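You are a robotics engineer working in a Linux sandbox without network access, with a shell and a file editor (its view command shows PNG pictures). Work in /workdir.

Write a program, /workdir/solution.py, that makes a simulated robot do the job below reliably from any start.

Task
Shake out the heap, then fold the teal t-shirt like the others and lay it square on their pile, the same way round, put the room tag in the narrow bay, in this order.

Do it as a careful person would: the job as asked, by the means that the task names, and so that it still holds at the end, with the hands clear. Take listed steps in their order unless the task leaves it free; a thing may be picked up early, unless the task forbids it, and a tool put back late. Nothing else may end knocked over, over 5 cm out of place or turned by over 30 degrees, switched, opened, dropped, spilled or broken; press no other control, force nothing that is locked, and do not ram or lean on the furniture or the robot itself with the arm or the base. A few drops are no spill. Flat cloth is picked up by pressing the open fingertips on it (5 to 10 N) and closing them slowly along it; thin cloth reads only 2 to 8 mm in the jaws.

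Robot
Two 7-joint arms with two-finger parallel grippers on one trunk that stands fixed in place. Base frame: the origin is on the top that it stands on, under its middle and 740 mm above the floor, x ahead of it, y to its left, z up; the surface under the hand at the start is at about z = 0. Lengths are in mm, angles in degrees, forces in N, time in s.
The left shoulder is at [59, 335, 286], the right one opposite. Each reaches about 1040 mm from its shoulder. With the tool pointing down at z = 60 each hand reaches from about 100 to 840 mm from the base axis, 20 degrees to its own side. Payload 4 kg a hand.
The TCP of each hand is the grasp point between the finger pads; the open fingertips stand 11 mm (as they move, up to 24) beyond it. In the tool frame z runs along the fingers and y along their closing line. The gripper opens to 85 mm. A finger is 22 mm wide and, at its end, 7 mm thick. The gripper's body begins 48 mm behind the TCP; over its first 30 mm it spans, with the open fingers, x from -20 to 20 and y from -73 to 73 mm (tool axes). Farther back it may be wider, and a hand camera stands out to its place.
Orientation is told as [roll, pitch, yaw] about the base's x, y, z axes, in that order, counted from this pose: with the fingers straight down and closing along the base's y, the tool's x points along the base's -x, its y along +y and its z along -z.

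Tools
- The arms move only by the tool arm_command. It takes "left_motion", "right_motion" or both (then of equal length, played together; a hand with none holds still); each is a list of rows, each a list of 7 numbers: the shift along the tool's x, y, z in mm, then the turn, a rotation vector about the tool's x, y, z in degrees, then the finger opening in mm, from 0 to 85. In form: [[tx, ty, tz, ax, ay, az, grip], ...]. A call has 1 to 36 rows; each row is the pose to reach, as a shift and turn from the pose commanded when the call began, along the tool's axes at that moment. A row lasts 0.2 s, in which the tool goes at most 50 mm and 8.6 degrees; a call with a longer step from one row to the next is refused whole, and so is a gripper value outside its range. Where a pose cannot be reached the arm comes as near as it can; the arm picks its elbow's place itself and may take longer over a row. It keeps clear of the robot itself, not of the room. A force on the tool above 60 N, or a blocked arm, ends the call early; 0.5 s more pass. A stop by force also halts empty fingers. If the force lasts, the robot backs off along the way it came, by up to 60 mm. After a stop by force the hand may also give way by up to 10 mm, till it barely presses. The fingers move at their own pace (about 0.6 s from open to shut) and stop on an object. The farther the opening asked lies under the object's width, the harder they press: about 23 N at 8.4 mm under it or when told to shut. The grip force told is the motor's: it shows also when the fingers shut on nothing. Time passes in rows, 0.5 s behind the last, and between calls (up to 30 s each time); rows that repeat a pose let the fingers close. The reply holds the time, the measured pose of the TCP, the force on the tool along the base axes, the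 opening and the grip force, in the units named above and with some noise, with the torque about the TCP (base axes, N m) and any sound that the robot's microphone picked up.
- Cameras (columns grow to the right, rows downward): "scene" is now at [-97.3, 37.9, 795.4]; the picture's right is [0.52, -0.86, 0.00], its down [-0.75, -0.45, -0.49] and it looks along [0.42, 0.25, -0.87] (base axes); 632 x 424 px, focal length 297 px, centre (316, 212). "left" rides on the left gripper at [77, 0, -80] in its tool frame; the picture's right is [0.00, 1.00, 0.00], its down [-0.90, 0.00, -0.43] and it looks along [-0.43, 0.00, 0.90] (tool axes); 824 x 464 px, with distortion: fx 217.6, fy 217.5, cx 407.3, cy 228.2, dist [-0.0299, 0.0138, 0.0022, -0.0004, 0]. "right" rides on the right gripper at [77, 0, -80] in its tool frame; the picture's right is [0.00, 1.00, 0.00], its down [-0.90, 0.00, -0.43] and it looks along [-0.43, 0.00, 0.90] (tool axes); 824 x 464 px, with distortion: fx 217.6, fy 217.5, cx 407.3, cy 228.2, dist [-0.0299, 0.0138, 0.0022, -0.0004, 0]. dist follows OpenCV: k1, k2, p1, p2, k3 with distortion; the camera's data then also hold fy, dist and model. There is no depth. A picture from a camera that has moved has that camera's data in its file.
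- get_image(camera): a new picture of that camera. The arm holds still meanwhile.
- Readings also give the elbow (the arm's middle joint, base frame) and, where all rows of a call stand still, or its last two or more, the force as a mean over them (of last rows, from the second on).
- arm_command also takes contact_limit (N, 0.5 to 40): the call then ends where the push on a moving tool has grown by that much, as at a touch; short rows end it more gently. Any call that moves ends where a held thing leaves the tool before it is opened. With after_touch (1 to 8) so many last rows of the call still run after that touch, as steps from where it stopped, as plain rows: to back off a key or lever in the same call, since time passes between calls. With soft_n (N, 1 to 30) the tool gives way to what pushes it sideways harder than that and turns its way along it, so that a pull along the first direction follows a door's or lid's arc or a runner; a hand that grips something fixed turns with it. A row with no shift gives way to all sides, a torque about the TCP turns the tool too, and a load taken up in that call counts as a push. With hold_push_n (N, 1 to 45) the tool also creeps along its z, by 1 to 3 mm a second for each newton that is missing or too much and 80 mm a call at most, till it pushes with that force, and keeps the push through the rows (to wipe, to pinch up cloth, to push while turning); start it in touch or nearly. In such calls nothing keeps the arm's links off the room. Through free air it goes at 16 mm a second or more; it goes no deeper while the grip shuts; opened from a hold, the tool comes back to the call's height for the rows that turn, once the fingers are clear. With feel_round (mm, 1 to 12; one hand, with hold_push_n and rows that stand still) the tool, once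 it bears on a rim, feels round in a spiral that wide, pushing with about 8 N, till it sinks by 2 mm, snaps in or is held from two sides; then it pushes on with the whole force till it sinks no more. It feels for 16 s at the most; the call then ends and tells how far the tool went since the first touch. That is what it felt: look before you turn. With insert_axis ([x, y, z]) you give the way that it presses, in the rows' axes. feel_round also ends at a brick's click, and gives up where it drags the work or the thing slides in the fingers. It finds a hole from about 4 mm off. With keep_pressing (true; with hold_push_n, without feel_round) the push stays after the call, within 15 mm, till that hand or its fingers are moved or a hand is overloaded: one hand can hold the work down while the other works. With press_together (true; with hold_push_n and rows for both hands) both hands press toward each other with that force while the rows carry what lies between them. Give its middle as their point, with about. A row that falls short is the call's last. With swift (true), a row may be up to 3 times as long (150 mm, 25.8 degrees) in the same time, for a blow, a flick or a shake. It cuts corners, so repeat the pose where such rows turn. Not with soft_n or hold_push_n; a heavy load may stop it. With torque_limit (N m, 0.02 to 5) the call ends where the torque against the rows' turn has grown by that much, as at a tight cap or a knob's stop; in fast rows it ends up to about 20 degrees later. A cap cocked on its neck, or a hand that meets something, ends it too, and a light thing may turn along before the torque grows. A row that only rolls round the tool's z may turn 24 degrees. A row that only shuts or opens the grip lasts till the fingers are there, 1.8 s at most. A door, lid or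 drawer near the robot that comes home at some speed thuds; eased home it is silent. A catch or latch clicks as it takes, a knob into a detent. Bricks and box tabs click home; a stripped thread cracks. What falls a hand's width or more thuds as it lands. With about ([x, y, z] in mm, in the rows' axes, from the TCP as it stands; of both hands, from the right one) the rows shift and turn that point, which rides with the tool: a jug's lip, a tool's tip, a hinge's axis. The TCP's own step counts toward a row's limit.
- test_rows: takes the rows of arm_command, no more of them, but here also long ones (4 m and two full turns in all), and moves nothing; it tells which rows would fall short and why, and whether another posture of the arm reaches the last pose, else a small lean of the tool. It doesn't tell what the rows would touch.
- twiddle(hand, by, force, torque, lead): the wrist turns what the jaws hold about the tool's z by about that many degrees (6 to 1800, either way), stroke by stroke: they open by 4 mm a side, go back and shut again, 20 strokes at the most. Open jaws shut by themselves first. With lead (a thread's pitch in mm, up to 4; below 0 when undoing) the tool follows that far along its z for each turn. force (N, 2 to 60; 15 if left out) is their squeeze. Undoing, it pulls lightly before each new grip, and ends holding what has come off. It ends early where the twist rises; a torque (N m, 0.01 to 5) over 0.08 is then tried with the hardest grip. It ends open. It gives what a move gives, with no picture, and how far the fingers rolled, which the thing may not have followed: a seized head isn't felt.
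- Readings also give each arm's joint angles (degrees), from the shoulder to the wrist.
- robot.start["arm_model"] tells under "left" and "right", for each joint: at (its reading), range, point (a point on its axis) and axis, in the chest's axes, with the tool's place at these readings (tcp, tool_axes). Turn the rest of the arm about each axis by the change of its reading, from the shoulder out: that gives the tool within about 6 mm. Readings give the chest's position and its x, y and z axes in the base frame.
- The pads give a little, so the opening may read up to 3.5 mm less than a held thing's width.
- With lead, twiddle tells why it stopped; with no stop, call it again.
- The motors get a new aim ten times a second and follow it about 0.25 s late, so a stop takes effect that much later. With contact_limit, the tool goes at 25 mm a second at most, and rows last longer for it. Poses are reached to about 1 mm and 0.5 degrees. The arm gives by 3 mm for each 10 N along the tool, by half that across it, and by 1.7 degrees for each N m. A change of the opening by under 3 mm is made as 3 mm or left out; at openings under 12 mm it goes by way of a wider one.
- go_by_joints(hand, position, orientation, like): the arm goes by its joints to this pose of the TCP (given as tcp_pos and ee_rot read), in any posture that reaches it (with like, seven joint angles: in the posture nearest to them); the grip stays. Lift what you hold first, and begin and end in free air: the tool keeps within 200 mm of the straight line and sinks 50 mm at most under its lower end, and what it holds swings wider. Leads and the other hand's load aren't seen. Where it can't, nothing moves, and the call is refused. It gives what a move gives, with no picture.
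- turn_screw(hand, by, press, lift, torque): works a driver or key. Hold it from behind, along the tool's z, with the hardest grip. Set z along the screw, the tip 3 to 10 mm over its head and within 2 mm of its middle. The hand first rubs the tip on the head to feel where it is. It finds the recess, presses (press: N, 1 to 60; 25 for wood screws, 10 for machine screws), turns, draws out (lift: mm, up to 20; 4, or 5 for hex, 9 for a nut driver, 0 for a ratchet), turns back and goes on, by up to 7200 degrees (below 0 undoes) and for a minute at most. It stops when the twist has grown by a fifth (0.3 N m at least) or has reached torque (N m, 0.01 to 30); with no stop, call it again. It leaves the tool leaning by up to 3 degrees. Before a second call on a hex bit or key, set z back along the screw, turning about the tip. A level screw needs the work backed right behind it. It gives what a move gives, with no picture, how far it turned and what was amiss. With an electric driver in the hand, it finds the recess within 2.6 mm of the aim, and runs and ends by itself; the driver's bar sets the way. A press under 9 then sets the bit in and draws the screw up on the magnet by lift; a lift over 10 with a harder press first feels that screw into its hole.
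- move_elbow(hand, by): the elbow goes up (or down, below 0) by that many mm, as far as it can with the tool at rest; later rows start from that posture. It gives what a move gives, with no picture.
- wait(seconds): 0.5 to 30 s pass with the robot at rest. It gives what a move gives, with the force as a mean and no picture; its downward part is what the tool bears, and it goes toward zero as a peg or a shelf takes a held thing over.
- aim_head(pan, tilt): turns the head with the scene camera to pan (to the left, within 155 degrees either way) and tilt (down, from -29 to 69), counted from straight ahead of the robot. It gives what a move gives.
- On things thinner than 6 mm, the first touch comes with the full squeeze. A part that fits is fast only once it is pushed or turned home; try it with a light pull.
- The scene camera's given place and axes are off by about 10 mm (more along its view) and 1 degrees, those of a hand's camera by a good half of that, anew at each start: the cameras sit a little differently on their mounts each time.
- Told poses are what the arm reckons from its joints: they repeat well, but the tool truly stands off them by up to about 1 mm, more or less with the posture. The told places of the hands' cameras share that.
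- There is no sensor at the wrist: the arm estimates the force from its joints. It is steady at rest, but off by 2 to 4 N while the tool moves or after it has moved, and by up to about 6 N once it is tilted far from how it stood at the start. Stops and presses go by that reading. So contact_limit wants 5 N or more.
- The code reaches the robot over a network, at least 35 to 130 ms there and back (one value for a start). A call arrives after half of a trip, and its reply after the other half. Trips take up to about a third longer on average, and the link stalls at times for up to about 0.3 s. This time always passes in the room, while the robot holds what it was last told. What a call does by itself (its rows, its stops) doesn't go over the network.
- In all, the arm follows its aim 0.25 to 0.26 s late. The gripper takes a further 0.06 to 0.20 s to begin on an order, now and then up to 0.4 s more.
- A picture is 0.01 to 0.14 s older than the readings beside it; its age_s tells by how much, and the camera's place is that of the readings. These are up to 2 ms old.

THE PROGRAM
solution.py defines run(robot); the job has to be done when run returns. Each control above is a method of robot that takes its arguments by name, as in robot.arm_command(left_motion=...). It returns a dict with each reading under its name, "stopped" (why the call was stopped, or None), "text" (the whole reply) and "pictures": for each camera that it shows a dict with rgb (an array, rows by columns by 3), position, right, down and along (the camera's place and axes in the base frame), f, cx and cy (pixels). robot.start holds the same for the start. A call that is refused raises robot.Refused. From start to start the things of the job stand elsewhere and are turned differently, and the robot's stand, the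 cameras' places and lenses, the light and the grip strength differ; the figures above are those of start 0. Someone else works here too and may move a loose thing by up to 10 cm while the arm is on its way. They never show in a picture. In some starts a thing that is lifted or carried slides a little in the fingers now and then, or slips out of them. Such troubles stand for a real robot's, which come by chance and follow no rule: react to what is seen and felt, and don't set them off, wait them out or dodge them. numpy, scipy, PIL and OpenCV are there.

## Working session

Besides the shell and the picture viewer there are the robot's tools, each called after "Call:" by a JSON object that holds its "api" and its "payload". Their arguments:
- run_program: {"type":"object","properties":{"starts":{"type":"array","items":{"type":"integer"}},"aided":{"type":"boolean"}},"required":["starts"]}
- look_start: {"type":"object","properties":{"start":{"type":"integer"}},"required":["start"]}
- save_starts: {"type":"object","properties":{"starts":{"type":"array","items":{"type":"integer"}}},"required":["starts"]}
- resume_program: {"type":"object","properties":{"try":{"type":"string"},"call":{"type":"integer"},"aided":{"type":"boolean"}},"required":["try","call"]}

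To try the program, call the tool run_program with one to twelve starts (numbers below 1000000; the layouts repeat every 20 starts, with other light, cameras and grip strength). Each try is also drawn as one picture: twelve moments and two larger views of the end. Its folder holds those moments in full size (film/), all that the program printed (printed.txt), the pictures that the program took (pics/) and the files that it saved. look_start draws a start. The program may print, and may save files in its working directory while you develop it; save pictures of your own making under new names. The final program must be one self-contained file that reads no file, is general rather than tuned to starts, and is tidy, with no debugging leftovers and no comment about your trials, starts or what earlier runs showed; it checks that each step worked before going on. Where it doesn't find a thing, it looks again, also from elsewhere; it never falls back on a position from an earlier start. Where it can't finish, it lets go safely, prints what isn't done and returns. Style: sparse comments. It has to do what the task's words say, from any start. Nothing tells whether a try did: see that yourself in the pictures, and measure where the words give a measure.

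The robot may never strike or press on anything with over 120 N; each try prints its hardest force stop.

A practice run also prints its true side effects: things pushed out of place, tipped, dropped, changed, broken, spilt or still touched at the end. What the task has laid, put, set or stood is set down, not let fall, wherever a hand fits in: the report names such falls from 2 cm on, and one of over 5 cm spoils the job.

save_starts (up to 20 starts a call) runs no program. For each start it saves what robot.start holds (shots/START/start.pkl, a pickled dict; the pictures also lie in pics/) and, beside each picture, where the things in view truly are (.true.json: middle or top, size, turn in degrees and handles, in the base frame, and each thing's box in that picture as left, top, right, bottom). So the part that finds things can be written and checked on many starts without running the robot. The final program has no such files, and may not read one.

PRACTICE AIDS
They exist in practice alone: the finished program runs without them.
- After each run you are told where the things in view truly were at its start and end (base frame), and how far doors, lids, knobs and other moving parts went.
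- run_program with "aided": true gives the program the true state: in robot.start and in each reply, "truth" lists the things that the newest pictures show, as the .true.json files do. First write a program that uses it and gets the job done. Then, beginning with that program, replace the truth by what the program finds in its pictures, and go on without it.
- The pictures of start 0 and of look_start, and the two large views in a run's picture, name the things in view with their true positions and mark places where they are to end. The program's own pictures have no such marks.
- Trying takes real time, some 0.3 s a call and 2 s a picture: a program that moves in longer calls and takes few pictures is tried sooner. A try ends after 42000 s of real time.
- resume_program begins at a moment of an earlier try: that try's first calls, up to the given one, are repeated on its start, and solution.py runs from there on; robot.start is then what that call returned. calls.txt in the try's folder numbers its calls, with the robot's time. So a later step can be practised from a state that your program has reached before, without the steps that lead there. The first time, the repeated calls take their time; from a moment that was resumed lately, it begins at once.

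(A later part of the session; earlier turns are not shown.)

```bash
cd /workdir && ls && wc -l src/*.py && cat src/job.py
```

```text
build.py
calib_test.py
exp
fin.py
geo.py
ikfit.py
kin.py
lib0.py
lib1.py
lst.py
mk.sh
mock0.py
mock1.py
mont.py
msheet.py
offl.py
pics
qshow.py
record.py
runs
seq.py
sheet.py
shots
solution.py
src
start0
t10.py
t11.py
t12.py
t2.py
t3.py
t4.py
t5.py
t6.py
t7.py
t8.py
t9.py
t_things.py
trymock.py
view
   12 src/debug.py
  601 src/job.py
  260 src/motion.py
  239 src/things.py
  194 src/vision.py
 1306 total


Pinch = namedtuple("Pinch", "xy way opening scoop", defaults=(38.0, 0.0))  # the finger at xy stays, the other comes from way

LOOK_ROUND = (((450, 330, 305, -90), (380, -80, 275, -70)),
              ((400, 200, 235, -180), (380, -100, 305, -160)),
              ((430, 200, 305, -270), (380, -120, 255, -250)))
SIDES = {"left": 1, "right": -1}
CORNER = 74.0
FOLD_ARC = ((0.03, 0.12), (0.13, 0.24), (0.29, 0.33), (0.49, 0.36), (0.68, 0.34), (0.85, 0.26), (0.96, 0.14), (1, 0))


def shaken(pose):
    return [pose + dz * UP for dz in (0, -70, -70, 0, 0, -70, -70, 0, 0)]


def along_edge(outline, i, inward, opening):
    """A pinch that closes along the outline, just inside a tip."""
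    return Pinch(outline[i] + 13 * inward - opening / 2 * left_of(inward), left_of(inward), opening)


def corner_pinches(box, outline, depth, opening, scoop):
    """Two pinches across the far end of a folded shirt, near its corners."""
    x, y = box.local(outline)
    return {h: Pinch(box.at(side * CORNER, y[abs(x - side * CORNER) < 8].max(initial=0) - depth), box.ahead, opening, scoop)
            for h, side in SIDES.items()}


def by_hand(stops):
    return {h: [stop[h] for stop in stops] for h in HANDS}


def walk_from(outline, i, way, far):
    """The indices along the outline from i on, till it is that far away."""
    walk = (i + way * np.arange(len(outline) // 2)) % len(outline)
    return walk[:np.argmax(np.r_[distance(outline[walk], outline[i]) > far, True]) + 1]


def in_reach_of_both(outline, holds):
    """Whether each hand can take its place without the arms crossing."""
    line = outline[holds["left"]] - outline[holds["right"]]
    return np.linalg.norm(line) > 205 and abs(wrap(heading(line) - 90)) < 78


def holds_near(outline, places):
    """The outline's points next to two places, shared out between the hands."""
    ends = [distance(outline, place).argmin() for place in places]
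    holds = dict(zip(HANDS, sorted(ends, key=lambda i: -outline[i, 1])))
    return holds if in_reach_of_both(outline, holds) else None


def shoulder_holds(outline, neck, way):
    """The left hand's place lies that way along the outline from the collar."""
    collar = distance(outline, neck.origin).argmin()
    holds = {h: walk_from(outline, collar, side * way, VAR["half"])[-1] for h, side in SIDES.items()}
    return holds if in_reach_of_both(outline, holds) else None


class Job:
    def __init__(self, robot):
        self.robot, self.arms, self.eyes = robot, Arms(robot), Eyes(robot)
        self.table = self.work = self.pile = self.heap = self.tag = None
        self.trunk = self.tray_edge = None
        self.shaken, self.hem_lays, self.missed = False, 0, []

    # Looking

    def look_from(self, xy, height, camera_side=None, hand="left"):
        """A view down on a place."""
        arms = self.arms
        side = heading(xy - SHOULDER[hand][:2]) if camera_side is None else camera_side
        stand = xy - 25 * direction(side)
        if hand == "left":
            stand -= max(200 - distance(stand, SHOULDER["right"][:2]), 0) * direction(side)
        yaw = arms.easy_yaws({hand: side + 180}, [({hand: stand}, 0)], 360)[hand]
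        with contextlib.suppress(Setback):
            arms.reach({hand: [self.risen(hand), arms.aim(hand, stand, height, yaw)]})
        return self.eyes.view(hand)

    def risen(self, hand, z=135.0):
        now = self.arms.pose[hand]
        return self.arms.aim(hand, z=max(now[2], z), lean=now[LEAN])

    def park(self, hand):
        """Swing an arm out of the way."""
        place = SHOULDER[hand][:2] + (np.array([420, 0]) if hand == "left" else np.array([270, -230]))
        yaw = self.arms.easy_yaws({hand: 0}, [({hand: place}, 0)], 30)[hand]
        self.arms.reach({hand: [self.risen(hand, 180), self.arms.aim(hand, place, 290, yaw)]})

    def seek(self, name, find, views=(), last_seen=None):
        """What find makes of the views at hand, else of new ones by the left hand and the head."""
        def new_views():
            if last_seen is not None:
                yield self.look_from(last_seen, 270)
            yield self.eyes.view("scene")
            for hand in HANDS:
                self.park(hand)
            for pan, tilt in ((30, 60), (-30, 65), (60, 50), (10, 45)):
                self.arms.take(self.robot.aim_head(pan=pan, tilt=tilt))
                yield self.eyes.view("scene")
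            for place in ((560, 560), (620, 280), (420, 80), (290, -130), (200, -260)):
                yield self.look_from(np.array(place, float), 280)

        for view in itertools.chain(views, new_views()):
            found = find(view)
            if found is not None:
                return found
        raise Setback(f"the {name} is nowhere to be seen")

    def look_round(self):
        views = [self.eyes.view(c, p) for c, p in self.robot.start["pictures"].items()]
        for stand in LOOK_ROUND:
            self.arms.go({h: [self.arms.aim(h, p[:2], p[2], p[3])] for h, p in zip(HANDS, stand)}, pace=100)
            views += [self.eyes.view(h) for h in HANDS]
        views = self.eyes.calibrate(views)
        head, hands = [v for v in views if v.camera == "scene"], [v for v in views if v.camera != "scene"]
        self.table = self.seek("table's edge", find_table, head + hands)
        self.pile = self.seek("pile", find_pile, hands + head)
        self.heap = middle_of(self.seek("teal shirt", find_shirt, hands + head))
        self.tag = next(filter(None, map(find_tag, head + hands)), None)
        self.choose_work_place()

    def choose_work_place(self):
        """Between the mast, the table's edge and the tray; the neckline is to lie at the origin."""
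        table = self.table
        self.trunk = table.local((0, 0))[0]
        x, y = table.local(Frame(self.pile.origin, self.pile.angle, 340, 226).corners())
        near = np.argsort(y)[:2]
        near = near[np.argsort(x[near])]
        self.tray_edge = np.interp([110, 330], x[near], y[near]).min()
        past_mast = np.sqrt(max(115 ** 2 - (333 - self.trunk) ** 2, 0))
        self.work = Frame(table.at(220, min(max(past_mast + 440, 500), self.tray_edge - 42)), table.angle)
        log("PLACE", "trunk", round(self.trunk), "tray", round(self.tray_edge), "top", table.local(self.work.origin)[1].round())  #DBG

    def survey(self, centre, name, z=4.0, height=345.0):
        """Both hands look down on the shirt."""
        arms, place = self.arms, Frame(centre, self.table.angle)
        spots = {"left": place.at(110, 45), "right": place.at(-110, 0)}
        yaws = arms.easy_yaws({h: place.angle + 180 for h in HANDS}, [(spots, 0)], 360)
        arms.reach({h: [self.risen(h), arms.aim(h, spots[h], height, yaws[h], 85 if h == "left" else 50)] for h in HANDS})
        views = [self.eyes.view(h) for h in HANDS]
        outline = teal_outline(views, z)
        snap(name, views[1].top(z)[0], lines=[] if outline is None else [outline])  #DBG
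        if outline is None:
            self.shaken = False
            raise Miss("the shirt is not where it was laid")
        return outline, views

    def look_at_pile(self):
        self.pile = self.seek("pile", find_pile, last_seen=self.pile.origin)
        log("PILE", self.pile.origin.round(), round(self.pile.angle, 1), round(self.pile.length), round(self.pile.width))  #DBG

    # Handling cloth

    def pinch(self, pinches, later=(), surface=1.0, feel=False):
        """Press the open fingertips on the cloth and close them along it; later holds the stops to come."""
        arms = self.arms
        centres = {h: p.xy + p.way * p.opening / 2 for h, p in pinches.items()}
        yaws = arms.easy_yaws({h: heading(p.way) - 90 for h, p in pinches.items()}, [(centres, 0), *later])
        give = {h: left_of(p.way) for h, p in pinches.items()}
        poses = eased({h: arms.aim(h, centres[h], surface + 4, yaws[h], p.opening, -p.scoop * p.way)
                       for h, p in pinches.items()}, give)
        for pose in poses.values():
            pose[2] += touch_height(pose)
        arms.reach({h: [p + 85 * UP] for h, p in poses.items()})
        if feel:
            arms.go({h: [p - surface * UP] for h, p in poses.items()}, ease=False, contact_limit=7)
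        elif not arms.go({h: [p + 15 * UP, p] for h, p in poses.items()}, ease=False):
            raise Setback("a hand does not get down to the cloth")
        for h, pose in poses.items():
            pose[2] = arms.pose[h][2]
        arms.play([{h: poses[h] - shut * p.opening * np.r_[p.way / 2, 0, 0, 1, 0, 0] for h, p in pinches.items()}
                   for shut in (0, 0, 0, 0.25, 0.5, 0.75, 1, 1.02)], hold_push_n=7)
        if min(map(arms.width, pinches)) < 2:
            self.missed += [centres[h] for h in pinches if arms.width(h) < 2]
            self.let_go({h: p.way for h, p in pinches.items()})
            raise Miss("the fingers caught too little cloth")
        self.missed = []

    def carry(self, paths, pace=48.0):
        arrived = self.arms.go(paths, pace)
        if not all(map(self.arms.holds, paths)):
            raise Setback("the load slipped out of the fingers")
        if not arrived:
            self.arms.raise_elbows(paths)
            if not self.arms.go({h: p[-1:] for h, p in paths.items()}):
                raise Setback("an arm does not get to its place")

    def let_go(self, ways, opening=36.0):
        """Open so that one finger smooths the pinched edge down that way, and rise."""
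        paths = {}
        for h, way in ways.items():
            shut = self.arms.pose[h].copy()
            free = shut + np.r_[way * opening / 2, 0, 0, opening - shut[GRIP], 0, 0]
            free[2] += max(touch_height(free) - touch_height(shut), 0)
            paths[h] = [(shut + free) / 2, free, free + UP, free + 20 * UP, free + 62 * UP]
        self.arms.go(paths)

    def put_down(self):
        """Lower what the hands hold onto the work place and leave them empty and raised."""
        arms = self.arms
        holding = [h for h in HANDS if arms.holds(h)]
        if holding and self.work is not None:
            high = {h: max(arms.pose[h][2], 120) for h in HANDS}
            spots = {h: self.work.at(110 * SIDES[h] if len(holding) == 2 else 0, -230) for h in holding}
            for h in set(HANDS) - set(holding):
                arms.go({h: [arms.aim(h, z=high[h] + 60, grip=50)]})
                self.park(h)
            arms.go({h: [arms.aim(h, z=high[h]), arms.aim(h, spots[h], high[h]),
                         arms.aim(h, spots[h] + 110 * self.work.ahead, 12 if arms.width(h) < 20 else 0)] for h in holding})
        arms.go({h: [arms.aim(h, grip=max(arms.width(h) + 10, 50), lean=arms.pose[h][LEAN])] * 3 for h in HANDS}, ease=False)
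        arms.go({h: [self.risen(h, 180)] for h in HANDS})

    def lay(self, end, half, length, yaws):
        """Shake what hangs from both hands, then draw it onto the table so that the hands finish at the end."""
        def at(back, z, room=0.0):
            outward = end.at(half, -back) - SHOULDER["left"][:2]
            shift = max(room - np.linalg.norm(outward), 0) * unit(outward)
            return {h: self.arms.aim(h, end.at(side * half, -back) + shift, z, yaws[h]) for h, side in SIDES.items()}

        top, paths = at(length - 110, length + 66, room=290), {}
        for h in HANDS:
            first = self.risen(h, 195)
            first[:2] += 0.3 * (top[h][:2] - first[:2])
            paths[h] = [first] + shaken(top[h]) + [at(length + 45, length + z)[h] for z in (36, 6)]
        self.carry(paths, pace=80)
        self.arms.raise_elbows()
        stops = [at(length - 15, length - 34), at(0.6 * length, 0.5 * length - 14), at(0.3 * length, 0.2 * length - 4),
                 at(45, 26), at(0, 9), at(0, 5)]
        self.carry(by_hand(stops))

    def turn_over(self, travel, way, rise):
        """Lead each pinch over an arc, as far as its travel."""
        self.carry({h: [self.arms.pose[h] + np.r_[way * far * ahead, far * up + rise * min(0.35 + 3 * ahead, 1), 0, 0, 0, 0]
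                        for ahead, up in FOLD_ARC] for h, far in travel.items()})
        self.let_go({h: way for h in travel})

    # Shaking out and spreading

    def shake_out(self, pick=None):
        """Hang the shirt by a tip, shake it, take its lowest tip too and lay it out between the two."""
        arms, table = self.arms, self.table
        self.park("right")
        view = self.look_from(self.heap + 50 * unit(self.heap - SHOULDER["left"][:2]), 270 if self.shaken else 235)
        outline = find_shirt(view)
        if outline is None:
            self.heap = middle_of(self.seek("teal shirt", find_shirt))
            raise Miss("the shirt has been moved")
        if pick is None:
            middle = middle_of(outline)
            long = np.linalg.eigh(np.cov(outline.T))[1][:, 1]
            reach = (outline - middle) @ long * np.sign(long @ middle)
            pick = outline[reach > reach.max() - 25].mean(0)
        misses = sum(distance(outline, place) < 45 for place in self.missed)
        i = (distance(outline, pick) + 999 * ((misses > 1) | (table.local(outline)[0] < 35))).argmin()
        inward = inward_at(outline, i, 10)
        snap("heap", view.top(4)[0], [outline[i]], [outline])  #DBG
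        high = table.at(self.trunk - 140, self.tray_edge - 150)
        tail = table.at(max(self.trunk - 290, 110), self.tray_edge - 385)
        far = self.shaken or VAR["far"]
        head = table.at(self.trunk + (VAR["head"] if far else 60), self.tray_edge - 35)
        aside = 225 + 0.6 * max(570 - self.tray_edge, 0)  # keeps the hem off the mast
        end = Frame(table.at(max(self.trunk - aside, 130), self.tray_edge - 75), table.angle)
        later = [({"left": tail}, 0), ({"left": end.at(205, -340)}, -45)]
        if self.pile.covers(outline[i], 150, 220):
            self.pinch({"left": Pinch(middle_of(outline) - 20 * inward, inward)}, later, PILE_TOP, feel=True)
        else:
            self.pinch({"left": along_edge(outline, i, inward, 50)}, later, 3)
        self.heap = self.work.at(0, -230)
        start = arms.xy("left")
        descent = ((0, 500), (0.12, 430), (0.5, 175), (0.82, 50), (1, 31)) if far else ((0, 476), (0.12, 416), (0.6, 166), (1, 31))
        descent = [arms.aim("left", tail + part * (head - tail), z) for part, z in descent]
        self.carry({"left": [arms.aim("left", start + 60 * inward, 225), arms.aim("left", start + 0.25 * (high - start), 490)]
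                    + shaken(arms.aim("left", high, 555)) + descent[:1]}, pace=80)
        self.carry({"left": descent[1:]}, pace=60)
< truncated lines 323-397 >
...tline, shirt) < 14
                    if whole or self.hem_lays > 2 or step > 7:
                        return flat, outline
                self.open_further(outline, shirt, matched, neck, back_up)
        raise Setback("the shirt does not come to lie open")

    # Folding

    def fold_side(self, shirt, outline, side):
        """Fold a side with its sleeve onto the back, so that the pile's width is left."""
        crease, way = self.pile.width / 2 + VAR["crease"], side * shirt.left
        for attempt in range(4):
            x, y = shirt.local(outline)
            x = side * x
            log("SIDE", side, [int(x[abs(y + a) < 12].max(initial=0)) for a in range(30, 450, 45)])  #DBG
            if x.max() < crease + 27:
                return outline
            sleeve = np.where((y > -200) & (y < -15), x - 0.25 * abs(y + 150), -999).argmax()
            hem = max(y[np.where(y < -320, x - 0.35 * y, -999).argmax()], 22 - shirt.length)
            while hem < -340 and crowding({"right": np.r_[shirt.at(side * 150, hem), 0, shirt.angle + 180, 0, -20 * shirt.ahead]}).any():
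                hem += 8
            edges = {"left": (x[sleeve] - 5, y[sleeve] + 5), "right": (x[abs(y - hem) < 12].max(initial=0), hem)}
            if side < 0:  # both fingers have to stand on the table
                edges = {h: (min(x, self.table.local(shirt.at(0, y))[0] - 22), y) for h, (x, y) in edges.items()}
            edges = {h: e for h, e in edges.items() if e[0] > crease + 20}
            if not edges or attempt == 3:
                break
            with contextlib.suppress(Miss):
                self.pinch({h: Pinch(shirt.at(side * (e[0] - 27), e[1]), way, 38, 4 * attempt) for h, e in edges.items()})
                self.turn_over({h: max(2 * (e[0] - 29 - crease) + VAR["hem"] * (h == "right"), 30) for h, e in edges.items()}, -way, 8)
            outline, _ = self.survey(shirt.at(0, -215), "side", 7)
        raise Setback("a side does not stay folded")

    def fold_in_half(self, shirt, outline):
        """Bring the collar over onto the hem, so that the pile's length is left."""
        for attempt in range(3):
            strip = measure_folded(outline, shirt)
            log("STRIP", strip.origin.round(), round(strip.angle, 1), round(strip.length), round(strip.width))  #DBG
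            if strip.length < 400 or abs(strip.width - self.pile.width + 6) > 28:
                break
            pinches = corner_pinches(strip, outline, 32, 42, 4 * attempt)
            spots = {h: strip.local(p.xy) for h, p in pinches.items()}
            crease = strip.length / 2 - self.pile.length - VAR["over"]
            try:
                self.pinch(pinches, [({h: strip.at(x, 2 * crease - y) for h, (x, y) in spots.items()}, 0)], 3)
            except Miss:
                outline, _ = self.survey(strip.origin, "side", 7)
                continue
            self.turn_over({h: 2 * (y - crease) for h, (x, y) in spots.items()}, -strip.ahead, 14)
            return Frame(strip.at(0, crease - self.pile.length / 2), strip.angle)
        raise Setback("the shirt does not fold in half")

    def measure_package(self, frame, outline, views):
        """The folded shirt's box, headed towards its fold, if it is like those on the pile."""
        package = measure_folded(outline, frame)
        x, y = package.local(outline)
        full = area_of(outline) / package.length / package.width
        log("PACKAGE", package.origin.round(), round(package.angle, 1), round(package.length), round(package.width), "x", x.min().round(), x.max().round(), "full %.2f" % full)  #DBG
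        if abs(package.length - self.pile.length - 10) > 30 or abs(package.width - self.pile.width - 5) > 28:
            raise Setback("the folded shirt is not of the pile's size")
        return package

    def drape(self, package, outline, floor, attempt):
        """Take the package by its fold, and draw it onto the pile from the collar's end."""
        arms, depth, bite = self.arms, VAR["depth"], VAR["bite"]
        goal = Frame(self.pile.origin, self.pile.angle + 180)
        turn = wrap(goal.angle - package.angle)
        pinches = corner_pinches(package, outline, depth, depth + 14, VAR["scoop"] + 4 * attempt)
        spots = {h: np.array(package.local(p.xy + (depth - bite) * p.way)) for h, p in pinches.items()}
        hang = package.length / 2 + np.mean([y for x, y in spots.values()])
        self.pinch(pinches, [({h: goal.at(x, y - back) for h, (x, y) in spots.items()}, turn) for back in (0, hang)], floor + 5)
        held = {h: arms.pose[h].copy() for h in HANDS}

        def turned(places, z, angle):
            spin = Rotation.from_euler("z", angle, degrees=True).as_matrix()[:2, :2]
            return {h: arms.aim(h, places[h], z, held[h][YAW] + angle, lean=spin @ held[h][LEAN]) for h in HANDS}

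        def over_pile(back, z):
            return turned({h: goal.at(x, y - back) for h, (x, y) in spots.items()}, z, wrap(goal.angle - package.angle))

        def on_the_way(part, z, share):
            start, end = (np.mean([p[:2] for p in poses.values()], 0) for poses in (held, over_pile(hang + 25, z)))
            frame = Frame(start + part * (end - start), package.angle + share * turn)
            outward = frame.at(CORNER, 0) - SHOULDER["left"][:2]
            frame.origin += max(205 + 0.65 * z - np.linalg.norm(outward), 0) * unit(unit(outward) + package.ahead)
            return turned({h: frame.at(side * CORNER, 0) for h, side in SIDES.items()}, z, share * turn)

        high, drag = PILE_TOP + hang + 30, VAR["drag"]
        self.carry(by_hand([on_the_way(0, floor + 30, 0), on_the_way(drag / 2, floor + 0.55 * hang, 0), on_the_way(drag, floor + hang + 25, 0),
                            on_the_way(0.5, high, 0.4), on_the_way(0.8, high, 0.8), over_pile(hang + 25, high)]), pace=45)
        arms.raise_elbows()
        pile = next(filter(None, (find_pile(self.eyes.view(camera)) for camera in Eyes.CAMERAS)), None)
        log("PILE AGAIN", pile and (np.round(self.pile.local(pile.origin)), round(wrap(pile.angle - self.pile.angle), 1)))  #DBG
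        if pile is not None and distance(pile.origin, self.pile.origin) > 15:
            self.pile = Frame(pile.origin, self.pile.angle + wrap(pile.angle - self.pile.angle, 180), pile.length, pile.width)
            goal = Frame(self.pile.origin, self.pile.angle + 180)
        stops = [over_pile(hang + 20, PILE_TOP + hang + 8)]
        stops += [over_pile((hang + 15) * (1 - t), PILE_TOP + 12 + (hang - 12) * (1 - t ** VAR["slack"]))
                  for t in (0.15, 0.35, 0.55, 0.75, 0.9, 1, 1)]
        self.carry(by_hand(stops), pace=35)
        self.let_go({h: goal.ahead for h in HANDS}, depth + 10)
        arms.go({h: [self.risen(h, 200)] for h in HANDS})

    def stack(self, frame):
        """Lay the folded shirt on the pile, and again if its edges are not over the pile's."""
        floor = 0.0
        for attempt in range(3):
            if not floor:
                outline, views = self.survey(frame.origin, "half", 12, 260)
                package = self.measure_package(frame, outline, views)
                self.park("right")  #DBG
                self.look_at_pile()
            try:
                self.drape(package, outline, floor, attempt)
                floor = PILE_TOP
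            except Miss:
                if not floor:
                    continue
            pile = self.pile
            self.heap = pile.origin
            self.park("right")
            views = [self.look_from(pile.origin, 280)]
            outline = teal_outline(views, PILE_TOP + 10)
            if outline is None:
                break
            snap("final", views[0].top(PILE_TOP + 10)[0], lines=[outline, pile.corners()])  #DBG
            package = self.measure_package(Frame(pile.origin, pile.angle + 180), outline, views)
            x, y = pile.local(outline)
            beyond = np.array([x.max(), -x.min(), y.max(), -y.min()]) - np.repeat([pile.width, pile.length], 2) / 2 - 4
            log("FINAL", "beyond (left right collar fold)", beyond.round(), "box", np.round(pile.local(package.origin)), round(wrap(package.angle - pile.angle, 180), 1))  #DBG
            if VAR.pop("spoil", "") == "pile": break  #DBG
            if abs(beyond).max() < (23 if attempt else VAR["tol"]):
                return
        raise Setback("the shirt does not lie square on the pile")

    def do_shirt(self):
        shirt, outline = self.spread()
        for side in (-1, 1):
            outline = self.fold_side(shirt, outline, side)
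        if VAR.get("spoil") == "strip": VAR.pop("spoil"); raise Setback("spoilt")  #DBG
        self.stack(self.fold_in_half(shirt, outline))

    # The tag

    def feel_down(self, pose, last):
        """Lower the left hand, gently over the last stretch; tells whether it got there."""
        if self.arms.pose["left"][2] > pose[2] + last + 8:
            self.arms.go({"left": [pose + last * UP]}, ease=False)
        for limit in (7, 10):
            self.arms.go({"left": [pose]}, ease=False, contact_limit=limit)
            if self.arms.pose["left"][2] < pose[2] + 7:
                return True
        return False

    def take_tag(self, tag, yaw, lean, by_ends, floor=0.0):
        """Grip the tag by its ends or its sides, with a last look from above; tells the grip's height over the floor."""
        arms, width = self.arms, 74 if by_ends else 31
        offset = np.zeros(2) if by_ends else -0.75 * lean
        for _ in range(4):
            yaw += wrap(tag.angle - 90 * by_ends - yaw, 180)
            arms.reach({"left": [arms.aim("left", tag.origin + offset, 115, yaw, min(width + 25, 85), lean)]})
            seen = find_tag(self.eyes.view("left"), tag.origin, 150, floor + TAG_HEIGHT)
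            log("TAG", seen and (seen.origin.round(1), round(seen.angle), round(seen.length), round(seen.width)))  #DBG
            if seen is None:
                raise Miss("the tag is not where it was")
            shift, turn = seen.origin - tag.origin, wrap(seen.angle - tag.angle, 180)
            self.tag = tag = seen
            if np.linalg.norm(shift) > 30:
                raise Miss("the tag has been moved")
            if np.linalg.norm(shift) < 8 and abs(turn) < 6:
                break
        else:
            raise Miss("the tag does not lie still")
        pose = arms.aim("left", tag.origin + offset, 0, yaw + turn, width, lean)
        pose[2], pose[GRIP] = floor + 4 + touch_height(pose), arms.pose["left"][GRIP]
        if not self.feel_down(pose, 80 if self.pile.covers(tag.origin, 150, 140) else 28):
            raise Miss("a finger came down on something")
        pose[GRIP] = width - 12
        arms.go({"left": [pose] * 3}, ease=False)
        if abs(arms.width("left") - width) > 7:
            raise Miss("the fingers missed the tag")
        return pose[2] - floor

    def set_down(self, pose):
        """Lower the tag till it stands, and let go."""
        arms = self.arms
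        self.carry({"left": [pose + 22 * UP]})
        if not self.feel_down(pose - 2 * UP, 24):
            raise Setback("the tag does not go down to the bottom")
        free = arms.aim("left", grip=min(arms.width("left") + 20, 85), lean=arms.pose["left"][LEAN])
        arms.go({"left": [free] * 3 + [free + 90 * UP]}, ease=False)

    def look_at_bay(self):
        """The narrow bay, at whichever end of the pile it is."""
        ends = [Frame(self.pile.at(0, -end * PILE_TO_BAY), self.pile.angle + 90 - 90 * end) for end in (1, -1)]
        return self.seek("narrow bay", lambda view: find_bay(view, *ends), last_seen=self.pile.at(0, -VAR["baylook"]))

    def do_tag(self):
        arms = self.arms
        self.park("right")
        bay = self.look_at_bay()
        self.tag = tag = self.seek("room tag", find_tag, [self.eyes.view("scene")], self.tag and self.tag.origin)
        if distance(tag.origin, SHOULDER["right"][:2]) < 135:  # too near the other arm's foot for wide open jaws
            lean = -20 * tag.ahead * np.sign(tag.ahead @ (tag.origin - SHOULDER["right"][:2]))
            self.take_tag(tag, arms.easy_yaws({"left": tag.angle}, [({"left": tag.origin}, 0)])["left"], lean, False)
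            held = arms.pose["left"].copy()
            shift = np.r_[self.work.at(0, -330) - held[:2], 0, 0, 0, 0, 0]
            self.carry({"left": [held + 25 * UP, held + shift + 25 * UP]})
            self.set_down(held + shift)
            self.tag = tag = Frame(self.tag.origin + shift[:2], self.tag.angle)
        near_end = -np.sign(bay.left @ bay.origin)
        before, spot = bay.at(210 * near_end, 0), bay.at(25 * near_end, 0)
        tilt = easy_lean("left", np.r_[spot, 10], bay.ahead) @ bay.ahead
        yaw = arms.easy_yaws({"left": bay.angle}, [({"left": spot}, 0)], 360)["left"]
        first = yaw + wrap(tag.angle - 90 - yaw, 180)
        arms.reach({"left": [self.risen("left"), arms.aim("left", tag.origin, 170, first)]})
        z = self.take_tag(tag, first, tilt * direction(first), True, BAY_FLOOR * bay.covers(tag.origin, 110, 30))
        lean = tilt * bay.ahead
        high = z + (110 if self.pile.covers(np.linspace(arms.xy("left"), before), 170, 160).any() else 36)
        self.carry({"left": [self.risen("left", high), arms.aim("left", before, high, yaw, lean=lean)]})
        arms.raise_elbows(["left"])
        self.carry({"left": [arms.aim("left", xy, z + 36, yaw, lean=lean) for xy in (before, spot)]}, pace=35)
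        self.set_down(arms.aim("left", spot, z + BAY_FLOOR, yaw, lean=lean))
        arms.go({"left": [self.risen("left", 150)]})
        view = self.eyes.view("left")
        bay, self.tag = find_bay(view, bay) or self.look_at_bay(), find_tag(view, spot, 100, BAY_FLOOR + TAG_HEIGHT)
        log("TAG IN BAY", self.tag and (np.round(bay.local(self.tag.origin)), round(wrap(self.tag.angle - bay.angle - 90, 180))))  #DBG
        if self.tag is None or not bay.covers(self.tag.corners(), 112, 32).all():
            raise Setback("the tag does not lie in the narrow bay")

    def see_through(self, step, tries, what):
        """Try a step till it has worked, letting go safely after each setback."""
        for _ in range(tries):
            try:
                step()
                return True
            except (Setback, self.robot.Refused) as setback:
                log("SETBACK", setback)  #DBG
                why = setback
            with contextlib.suppress(Setback, self.robot.Refused):
                self.put_down()
        print(f"Not done: {what}, as {why}.")
        return False


def run(robot):
    job = Job(robot)
    VAR.update(VARIANTS.get(tuple(int(round(x)) for x in robot.start["left_tcp_pos"][:2]), {})); log("VARIANT", VAR)  #DBG
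    if job.see_through(job.look_round, 2, "the whole job"):
        job.see_through(job.do_shirt, VAR["tries"], "folding the shirt and laying it on the pile")
        job.see_through(job.do_tag, 8, "putting the tag in the narrow bay")
        job.see_through(lambda: job.park("left"), 2, "drawing the hand back")
```

```bash
cd /workdir && sed -n 248,332p src/job.py
```

```text
            raise Miss("the shirt has been moved")
        if pick is None:
            middle = middle_of(outline)
            long = np.linalg.eigh(np.cov(outline.T))[1][:, 1]
            reach = (outline - middle) @ long * np.sign(long @ middle)
            pick = outline[reach > reach.max() - 25].mean(0)
        misses = sum(distance(outline, place) < 45 for place in self.missed)
        i = (distance(outline, pick) + 999 * ((misses > 1) | (table.local(outline)[0] < 35))).argmin()
        inward = inward_at(outline, i, 10)
        snap("heap", view.top(4)[0], [outline[i]], [outline])  #DBG
        high = table.at(self.trunk - 140, self.tray_edge - 150)
        tail = table.at(max(self.trunk - 290, 110), self.tray_edge - 385)
        far = self.shaken or VAR["far"]
        head = table.at(self.trunk + (VAR["head"] if far else 60), self.tray_edge - 35)
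        aside = 225 + 0.6 * max(570 - self.tray_edge, 0)  # keeps the hem off the mast
        end = Frame(table.at(max(self.trunk - aside, 130), self.tray_edge - 75), table.angle)
        later = [({"left": tail}, 0), ({"left": end.at(205, -340)}, -45)]
        if self.pile.covers(outline[i], 150, 220):
            self.pinch({"left": Pinch(middle_of(outline) - 20 * inward, inward)}, later, PILE_TOP, feel=True)
        else:
            self.pinch({"left": along_edge(outline, i, inward, 50)}, later, 3)
        self.heap = self.work.at(0, -230)
        start = arms.xy("left")
        descent = ((0, 500), (0.12, 430), (0.5, 175), (0.82, 50), (1, 31)) if far else ((0, 476), (0.12, 416), (0.6, 166), (1, 31))
        descent = [arms.aim("left", tail + part * (head - tail), z) for part, z in descent]
        self.carry({"left": [arms.aim("left", start + 60 * inward, 225), arms.aim("left", start + 0.25 * (high - start), 490)]
                    + shaken(arms.aim("left", high, 555)) + descent[:1]}, pace=80)
        self.carry({"left": descent[1:]}, pace=60)
        self.shaken = True
        view = self.look_from(head + (400 if far else 380) * unit(tail - head), 250, heading(head - tail), "right")
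        outline = find_shirt(view)
        if outline is None:
            raise Setback("the shirt's far tip is out of sight")
        i = distance(outline, arms.xy("left")).argmax()
        inward = unit(arms.xy("left") - outline[i])
        turn = wrap(table.angle + 90 - heading(inward))
        snap("strip", view.top(4)[0], [outline[i]], [outline])  #DBG
        self.pinch({"right": along_edge(outline, i, inward, 40)}, [({"right": end.at(-205, y)}, turn) for y in (0, -340)], 2)
        span = distance(arms.xy("left"), arms.xy("right"))
        self.lay(end, 0.485 * span, 300, {"left": arms.pose["left"][YAW] - 45, "right": arms.pose["right"][YAW] + turn})
        self.let_go({h: np.zeros(2) for h in HANDS}, 50)

    def lay_by(self, outline, holds, length, end):
        """Pinch an edge at two places, shake the shirt and lay it flat with that edge ahead."""
        line = unit(outline[holds["left"]] - outline[holds["right"]])
        turn = wrap(end.angle + 90 - heading(line))
        outward = -left_of(line) * np.sign(sum(left_of(line) @ inward_at(outline, i) for i in holds.values()))
        half = distance(outline[holds["left"]], outline[holds["right"]]) / 2
        self.pinch({h: Pinch(outline[i] - 27 * outward, outward, 36) for h, i in holds.items()},
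                   [({h: end.at(half * side, y) for h, side in SIDES.items()}, turn) for y in (0, -420)])
        half = distance(self.arms.xy("left"), self.arms.xy("right")) / 2
        self.lay(end, half, length, {h: self.arms.pose[h][YAW] + turn for h in HANDS})
        self.let_go({h: end.ahead for h in HANDS})

    def back_is_up(self, neck, views):
        seams = [seam for seam in (front_seam(view, neck) for view in views) if seam is not None]
        if not seams:
            self.park("right")
            seams = [front_seam(self.look_from(neck.at(0, -30), 220), neck) or 0]
        log("SEAM", np.round(seams, 2))  #DBG
        return max(seams) < 0.92

    def open_further(self, outline, shirt, matched, neck, back_up):
        """One step towards a shirt that lies open: by its hem, else by its shoulders or a side, else by a tip."""
        work = self.work
        holds = matched > 490 and hem_gap(outline, shirt) < 25 and holds_near(outline, shirt.at(np.array([132, -132]), -420))
        if holds and (neck is None or back_up and shirt.ahead @ work.ahead > 0.5):
            self.lay_by(outline, holds, 400, Frame(work.at(-15, -10), work.angle))
            self.hem_lays += 1
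            return
        way = 1 if back_up else -1  # the left hand is to take the wearer's left side
        if neck is not None and VAR.get("spoil") == "flip" and self.hem_lays: VAR.pop("spoil"); way = -way  #DBG
        if neck is not None and not shoulder_holds(outline, neck, way) and holds:
            on_table = outline[self.table.local(outline)[0] > 22]
            holds = holds_near(on_table, shirt.at(way * np.array([160, 215]), np.array([-395, -140])))
            if holds:
                log("FLIP", way)  #DBG
                return self.lay_by(on_table, holds, 330, Frame(work.at(0, -35), work.angle))
        collar = neck or matched > 700 and collar_gap(outline, shirt) < 50 and shirt
        holds = collar and (shoulder_holds(outline, collar, way) or shoulder_holds(outline, collar, -way))
        if holds:
            self.lay_by(outline, holds, 380, Frame(work.at(0, -30), work.angle))
        else:
            self.shake_out(sharpest_tip(outline))
```

```bash
cd /workdir && cat src/motion.py src/debug.py build.py
```

```text
"""Shake out the teal t-shirt, fold it, lay it on the pile and put the room tag in the narrow bay."""
import contextlib
import itertools
from collections import namedtuple

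import cv2
import numpy as np
from scipy.optimize import least_squares
from scipy.spatial.transform import Rotation

HANDS = ("left", "right")
SHOULDER = {"left": np.array([60.0, 330.0, 286.0]), "right": np.array([60.0, -330.0, 286.0])}
UPPER_ARM, FOREARM, WRIST_TO_TCP, TCP_TO_TIP = 421.0, 314.0, 310.0, 24.0
STEEPEST = 78.0  # an upright upper arm lets the shoulder flip
TOOL_DOWN = np.diag([-1.0, 1.0, -1.0])
YAW, GRIP, LEAN = 3, 4, slice(5, 7)  # a pose: x, y, z of the shut fingertips, yaw, opening, lean (2)
UP = np.array([0.0, 0, 1, 0, 0, 0, 0])

# Balls (x, y, z, radius) that stand for a hand, from its fingertips, and for the mast and the arms' feet.
HAND_BALLS = np.array([[0, 0, -24, 15], [0, 42, -84, 28], [0, -42, -84, 28], [75, 0, -114, 32],
                       [0, 0, -154, 48], [0, 0, -244, 48], [0, 0, -334, 50]], float)
TRUNK_BALLS = np.array([[0, 0, z, 20] for z in range(40, 800, 40)] + [[0, 0, 0, 55], [48, 0, 100, 36]]
                       + [[60, y, z, 50] for y in (330, -330) for z in range(0, 450, 40)], float)

PILE_TOP, RIM_TOP, BAY_FLOOR, TAG_HEIGHT = 48.0, 18.0, 6.0, 17.0
PILE_TO_BAY = 153.0
NECKLINE = np.array([[0, 18, 27, 36, 45, 54, 63, 72],  # along the outline, sideways, up
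                     [0, 18, 27, 35, 43, 51, 59, 65],
                     [0, 1, 3, 5, 9, 13, 9, 3]], float)
HALF_SHIRT = np.array([(0, 0), (27, 2), (52, 13), (66, 2), (160, -42), (248, -95), (197, -182), (163, -171),
                       (160, -420), (0, -421)], float)


class Setback(Exception):
    """A step that did not work."""


class Miss(Setback):
    """A grip that caught nothing, and left things as they were."""


def heading(v):
    return float(np.degrees(np.arctan2(v[1], v[0])))


def direction(angle):
    return np.array([np.cos(np.radians(angle)), np.sin(np.radians(angle))])


def wrap(angle, period=360.0):
    return (angle + period / 2) % period - period / 2


def unit(v):
    return np.asarray(v, float) / max(np.linalg.norm(v), 1e-9)


def left_of(v):
    return np.array([-v[1], v[0]])


def distance(a, b):
    return np.linalg.norm(np.asarray(a, float) - b, axis=-1)


def fingers_of(lean):
    tilt = np.radians(np.hypot(*lean))
    return np.r_[np.sin(tilt) * unit(lean), -np.cos(tilt)]


def tool_axes(yaw, lean):
    tilt = Rotation.from_rotvec([lean[1], -lean[0], 0.0], degrees=True)
    return (tilt * Rotation.from_euler("z", yaw, degrees=True)).as_matrix() @ TOOL_DOWN


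def touch_height(pose):
    """The height of a pose over a surface that its lowest finger touches."""
    across, closing, along = tool_axes(pose[YAW], pose[LEAN])[2]
    half = max(pose[GRIP], 0) / 2
    drawn_back = 56.9 - np.sqrt(57.15 ** 2 - (half - 5.2) ** 2)
    return 11 * abs(across) + (half + 4) * abs(closing) + drawn_back * along


def posture(hand, xyz, lean):
    """Shoulder to wrist, the upper arm's slope and the wrist's bend, with the elbow up."""
    fingers = fingers_of(lean)
    wrist = np.asarray(xyz, float) - (WRIST_TO_TCP + TCP_TO_TIP) * fingers - SHOULDER[hand]
    span = np.linalg.norm(wrist)
    inner = np.arccos(np.clip((FOREARM ** 2 + span ** 2 - UPPER_ARM ** 2) / (2 * FOREARM * span), -1, 1))
    slope = np.arcsin(wrist[2] / span) - inner
    forearm = np.r_[np.cos(slope) * unit(wrist[:2]), np.sin(slope)]
    bend = np.degrees(np.arccos(np.clip(forearm @ fingers, -1, 1)))
    upper = np.degrees(np.arcsin(wrist[2] / span) + np.arcsin(np.sin(inner) * FOREARM / UPPER_ARM))
    return span, upper, bend


def strain(hand, xyz, lean):
    """By how much a pose lies outside the arm's easy range; 0 inside it."""
    span, upper, bend = posture(hand, xyz, lean)
    return max(span - 718, 275 - span, 4 * (bend - 106), 4 * (upper - STEEPEST), 0.0)


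def easy_lean(hand, xyz, along=None):
    """The least lean, in or out along one line, that brings a place within reach."""
    line = unit(np.asarray(xyz[:2]) - SHOULDER[hand][:2]) if along is None else along
    tilts = sorted(range(-40, 71, 2) if along is None else range(-30, 31, 2), key=abs)
    return line * min(tilts, key=lambda t: strain(hand, xyz, line * t))


def wrist_twist(hand, xy, yaw):
    return yaw + 180 - heading(np.asarray(xy[:2]) - SHOULDER[hand][:2])


def gap_between(a, b):
    return (distance(a[:, None, :3], b[:, :3]) - a[:, 3:] - b[:, 3]).min()


def crowding(poses):
    """By how much each hand comes too near the trunk, and the two hands each other."""
    balls = [np.c_[p[:3] + HAND_BALLS[:, :3] @ tool_axes(p[YAW], p[LEAN]).T, HAND_BALLS[:, 3]] for p in poses.values()]
    gaps = [gap_between(b, TRUNK_BALLS) - 16 for b in balls]
    gaps += [gap_between(a, b) - 20 for a, b in itertools.combinations(balls, 2)]
    return np.maximum(-np.array(gaps), 0)


def eased(poses, give=None, last=None):
    """The poses, leaning so that they are in reach and clear; give holds the cheap way to lean for each hand."""
    def leaning(x):
        return {h: np.r_[p[:LEAN.start], p[LEAN] + d] for (h, p), d in zip(poses.items(), x.reshape(-1, 2))}

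    def trouble(x):
        trial = leaning(x)
        return np.r_[2.5 * crowding(trial), [strain(h, p[:3], p[LEAN]) for h, p in trial.items()]]

    def cost(x):
        stiff = [0.6 * d @ left_of(give[h]) for h, d in zip(poses, x.reshape(-1, 2))] if give else []
        return np.r_[trouble(x), 0.12 * x, stiff]

    still = np.zeros(2 * len(poses))
    if trouble(still).max() < 4:
        return poses
    middle = np.mean([p[:2] for p in poses.values()], 0)
    apart = np.ravel([unit(middle - p[:2]) for p in poses.values()]) * (3 + 0.3 * crowding(poses)[-1])
    if last is not None:
        apart = 0.2 * apart + np.ravel([last[h][LEAN] - p[LEAN] for h, p in poses.items()])
    return leaning(least_squares(cost, apart + 0.1, x_scale=10.0, ftol=1e-3).x)


def eased_in_turn(stops):
    return list(itertools.accumulate(stops, lambda last, poses: eased(poses, last=last)))


def rows_through(stops, pace, turn):
    """The stops (hand -> pose), with as many between them as keep each step within the pace and the turn."""
    rows = stops[:1]
    for a, b in zip(stops, stops[1:]):
        parts = 1
        for step in (b[h] - a[h] for h in a):
            tilt = np.hypot(*step[LEAN])
            parts = max(parts, (np.linalg.norm(step[:3]) + 0.45 * tilt) / pace,
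                        np.hypot(abs(step[YAW]) + 0.35 * tilt, tilt) / turn)
        parts = int(np.ceil(parts - 1e-6))
        rows += [{h: a[h] + (b[h] - a[h]) * k / parts for h in a} for k in range(1, parts + 1)]
    return rows


class Arms:
    def __init__(self, robot):
        self.robot = robot
        self.reading = robot.start
        self.pose = {h: np.r_[0, 0, 0, self.reading[h + "_ee_rot"][2], self.width(h), 0, 0] for h in HANDS}
        self.take(robot.start)

    def take(self, reply):
        self.reading = reply
        for h in HANDS:
            axes = self.axes(h)
            lean = unit(axes[:2, 2]) * np.degrees(np.arccos(np.clip(-axes[2, 2], -1, 1)))
            roll = tool_axes(0, lean).T @ axes
            self.pose[h][:3] = reply[h + "_tcp_pos"] + TCP_TO_TIP * axes[:, 2]
            self.pose[h][YAW] += wrap(-heading(roll[:2, 0]) - self.pose[h][YAW])
            self.pose[h][LEAN] = lean

    def axes(self, hand):
        return Rotation.from_euler("xyz", self.reading[hand + "_ee_rot"], degrees=True).as_matrix() @ TOOL_DOWN

    def width(self, hand):
        return float(self.reading[hand + "_width"])

    def holds(self, hand):
        return self.pose[hand][GRIP] < self.width(hand) - 1.2 and self.width(hand) > 1.2

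    def xy(self, hand):
        return self.pose[hand][:2].copy()

    def aim(self, hand, xy=None, z=None, yaw=None, grip=None, lean=None):
        """A pose; what is left out stays as it is, but the lean is chosen for reach."""
        now = self.pose[hand]
        xyz = np.r_[now[:2] if xy is None else xy, now[2] if z is None else z]
        return np.r_[xyz, now[YAW] if yaw is None else yaw, now[GRIP] if grip is None else grip,
                     easy_lean(hand, xyz) if lean is None else lean]

    def easy_yaws(self, yaws, stops, period=180):
        """Of the yaws that close along the same lines, those that suit all stops (places, turn since the first)."""
        def cost(choice):
            total = 0.1 * sum(abs(y - self.pose[h][YAW]) for h, y in choice.items())
            for places, turn in stops:
                total += sum(5 * max(abs(wrist_twist(h, places[h], y + turn)) - 135, 0) for h, y in choice.items())
                total += 2 * crowding({h: np.r_[places[h], 5, y + turn, 0, 0, 0] for h, y in choice.items()}).sum()
            return total

        options = [[wrap(y, period) + period * k for k in range(-3, 2)] for y in yaws.values()]
        return min((dict(zip(yaws, choice)) for choice in itertools.product(*options)), key=cost)

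    def raise_elbows(self, hands=HANDS):
        for h in hands:
            upper = posture(h, self.pose[h][:3], self.pose[h][LEAN])[1]
            sag = SHOULDER[h][2] + UPPER_ARM * np.sin(np.radians(upper)) - self.reading[h + "_elbow"][2]
            if sag > 22:
                self.take(self.robot.move_elbow(hand=h, by=float(sag)))
                log("ELBOW", h, round(sag), self.reading["t"], self.reading[h + "_joint angles"])  #DBG

    def go(self, paths, pace=48.0, ease=True, **options):
        """Lead the hands together through their poses, at most pace mm a row; tells whether they arrived."""
        count = max(map(len, paths.values()))
        stops = [{h: p[min(i, len(p) - 1)] for h, p in paths.items()} for i in range(count)]
        now, turn = [{h: self.pose[h] for h in paths}], 8.0
        if pace > 49:
            turn, options["swift"] = 20.0, True
        if ease:
            stops = eased_in_turn(rows_through(eased_in_turn(now + stops), 0.95 * pace, 0.95 * turn))[1:]
        rows = rows_through(now + stops, pace, turn)[1:]
        return all(self.play(rows[first:first + 36], **options) for first in range(0, len(rows), 36))

    def play(self, rows, **options):
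        call = {}
        for h in rows[0]:
            axes, tcp = self.axes(h), np.array(self.reading[h + "_tcp_pos"], float)
            call[h + "_motion"] = [
                np.r_[axes.T @ (p[:3] - TCP_TO_TIP * fingers_of(p[LEAN]) - tcp),
                      Rotation.from_matrix(axes.T @ tool_axes(p[YAW], p[LEAN])).as_rotvec(degrees=True),
                      np.clip(p[GRIP], 0, 85)].tolist() for p in (row[h] for row in rows)]
        reply = self.robot.arm_command(**call, **options)
        reached = min(rows[::-1], key=lambda row: sum(distance(p[:3], reply[h + "_tcp_pos"]) for h, p in row.items()))
        for h in rows[0]:
            self.pose[h][YAW], self.pose[h][GRIP] = reached[h][YAW], rows[-1][h][GRIP]
        self.take(reply)
        miss = max(distance(self.pose[h][:3], p[:3]) for h, p in rows[-1].items())
        log("MOVE", len(rows), options or "", "t=%.1f" % reply["t"], "miss %.0f" % miss, *["%s %s w %.1f F %s" % (h[0], np.round(self.pose[h][[0, 1, 2, 3, 5, 6]]).astype(int).tolist(), self.width(h), str(reply[h + "_contact_force"]) + " q" + str(np.round(reply[h + "_joint angles"]).astype(int).tolist()).replace(" ", "")) for h in rows[0]], ("\nTEXT " + str(reply["stopped"]) + " | " + " | ".join(l for l in reply["text"].split("\n") if not l.startswith(("left_", "right_", "chest", "head")))) if reply["stopped"] or miss > 15 else "")  #DBG
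        return not reply["stopped"] and miss < 20

    def reach(self, paths, pace=100.0):
        """Go through free air, with a second try from raised elbows."""
        for _ in range(2):
            arrived = self.go(paths, pace)
            self.raise_elbows(paths)
            if arrived:
                return
            paths = {h: p[-1:] for h, p in paths.items()}
        raise Setback("an arm does not get to its place")
import os, time, pickle  #DBG
_T0 = time.time()  #DBG
def log(*a):  #DBG
    if os.environ.get("MOCK"): return print(*a)  #DBG
    with open("log.txt", "a") as f: print("[%d]" % (time.time() - _T0), *a, file=f)  #DBG
_N = [0]  #DBG
def snap(name, im, marks=(), lines=()):  #DBG
    im = np.ascontiguousarray(im[:, :, ::-1])  #DBG
    for l in lines: cv2.polylines(im, [np.round(to_cells(l)).astype(np.int32)], True, (0, 0, 255), 1)  #DBG
    for m in marks: cv2.circle(im, tuple(np.round(to_cells(m)).astype(int).tolist()), 2, (0, 255, 255), -1)  #DBG
    _N[0] += 1  #DBG
    cv2.imwrite(os.environ.get("MOCK", ".") + "/s%02d_%s.jpg" % (_N[0], name), im)  #DBG
"""build.py [--final] 'start:{...}' ... -> solution.py"""
import sys,pickle,re
VAR=dict(half=128,rounds=11,crease=-8,hem=10,depth=30,bite=20,far=0,head=190,scoop=10,drag=0.15,slack=1.2,over=16,tol=20,tries=2,baylook=130)
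V={}
for a in sys.argv[1:]:
    if a.startswith('--'): continue
    n,d=a.split(':',1);k=tuple(int(round(x)) for x in pickle.load(open(f'shots/{n}/start.pkl','rb'))['left_tcp_pos'][:2]);V[k]=eval('dict('+d+')')
s=''.join(open(f'src/{p}.py').read()+(f'VAR, VARIANTS = {VAR}, {V}  #DBG\n' if p=='debug' else '') for p in('motion','debug','vision','things','job'))
if '--final' in sys.argv: s=''.join(l for l in s.splitlines(True) if '#DBG' not in l)
open('solution.py','w').write(s)
```

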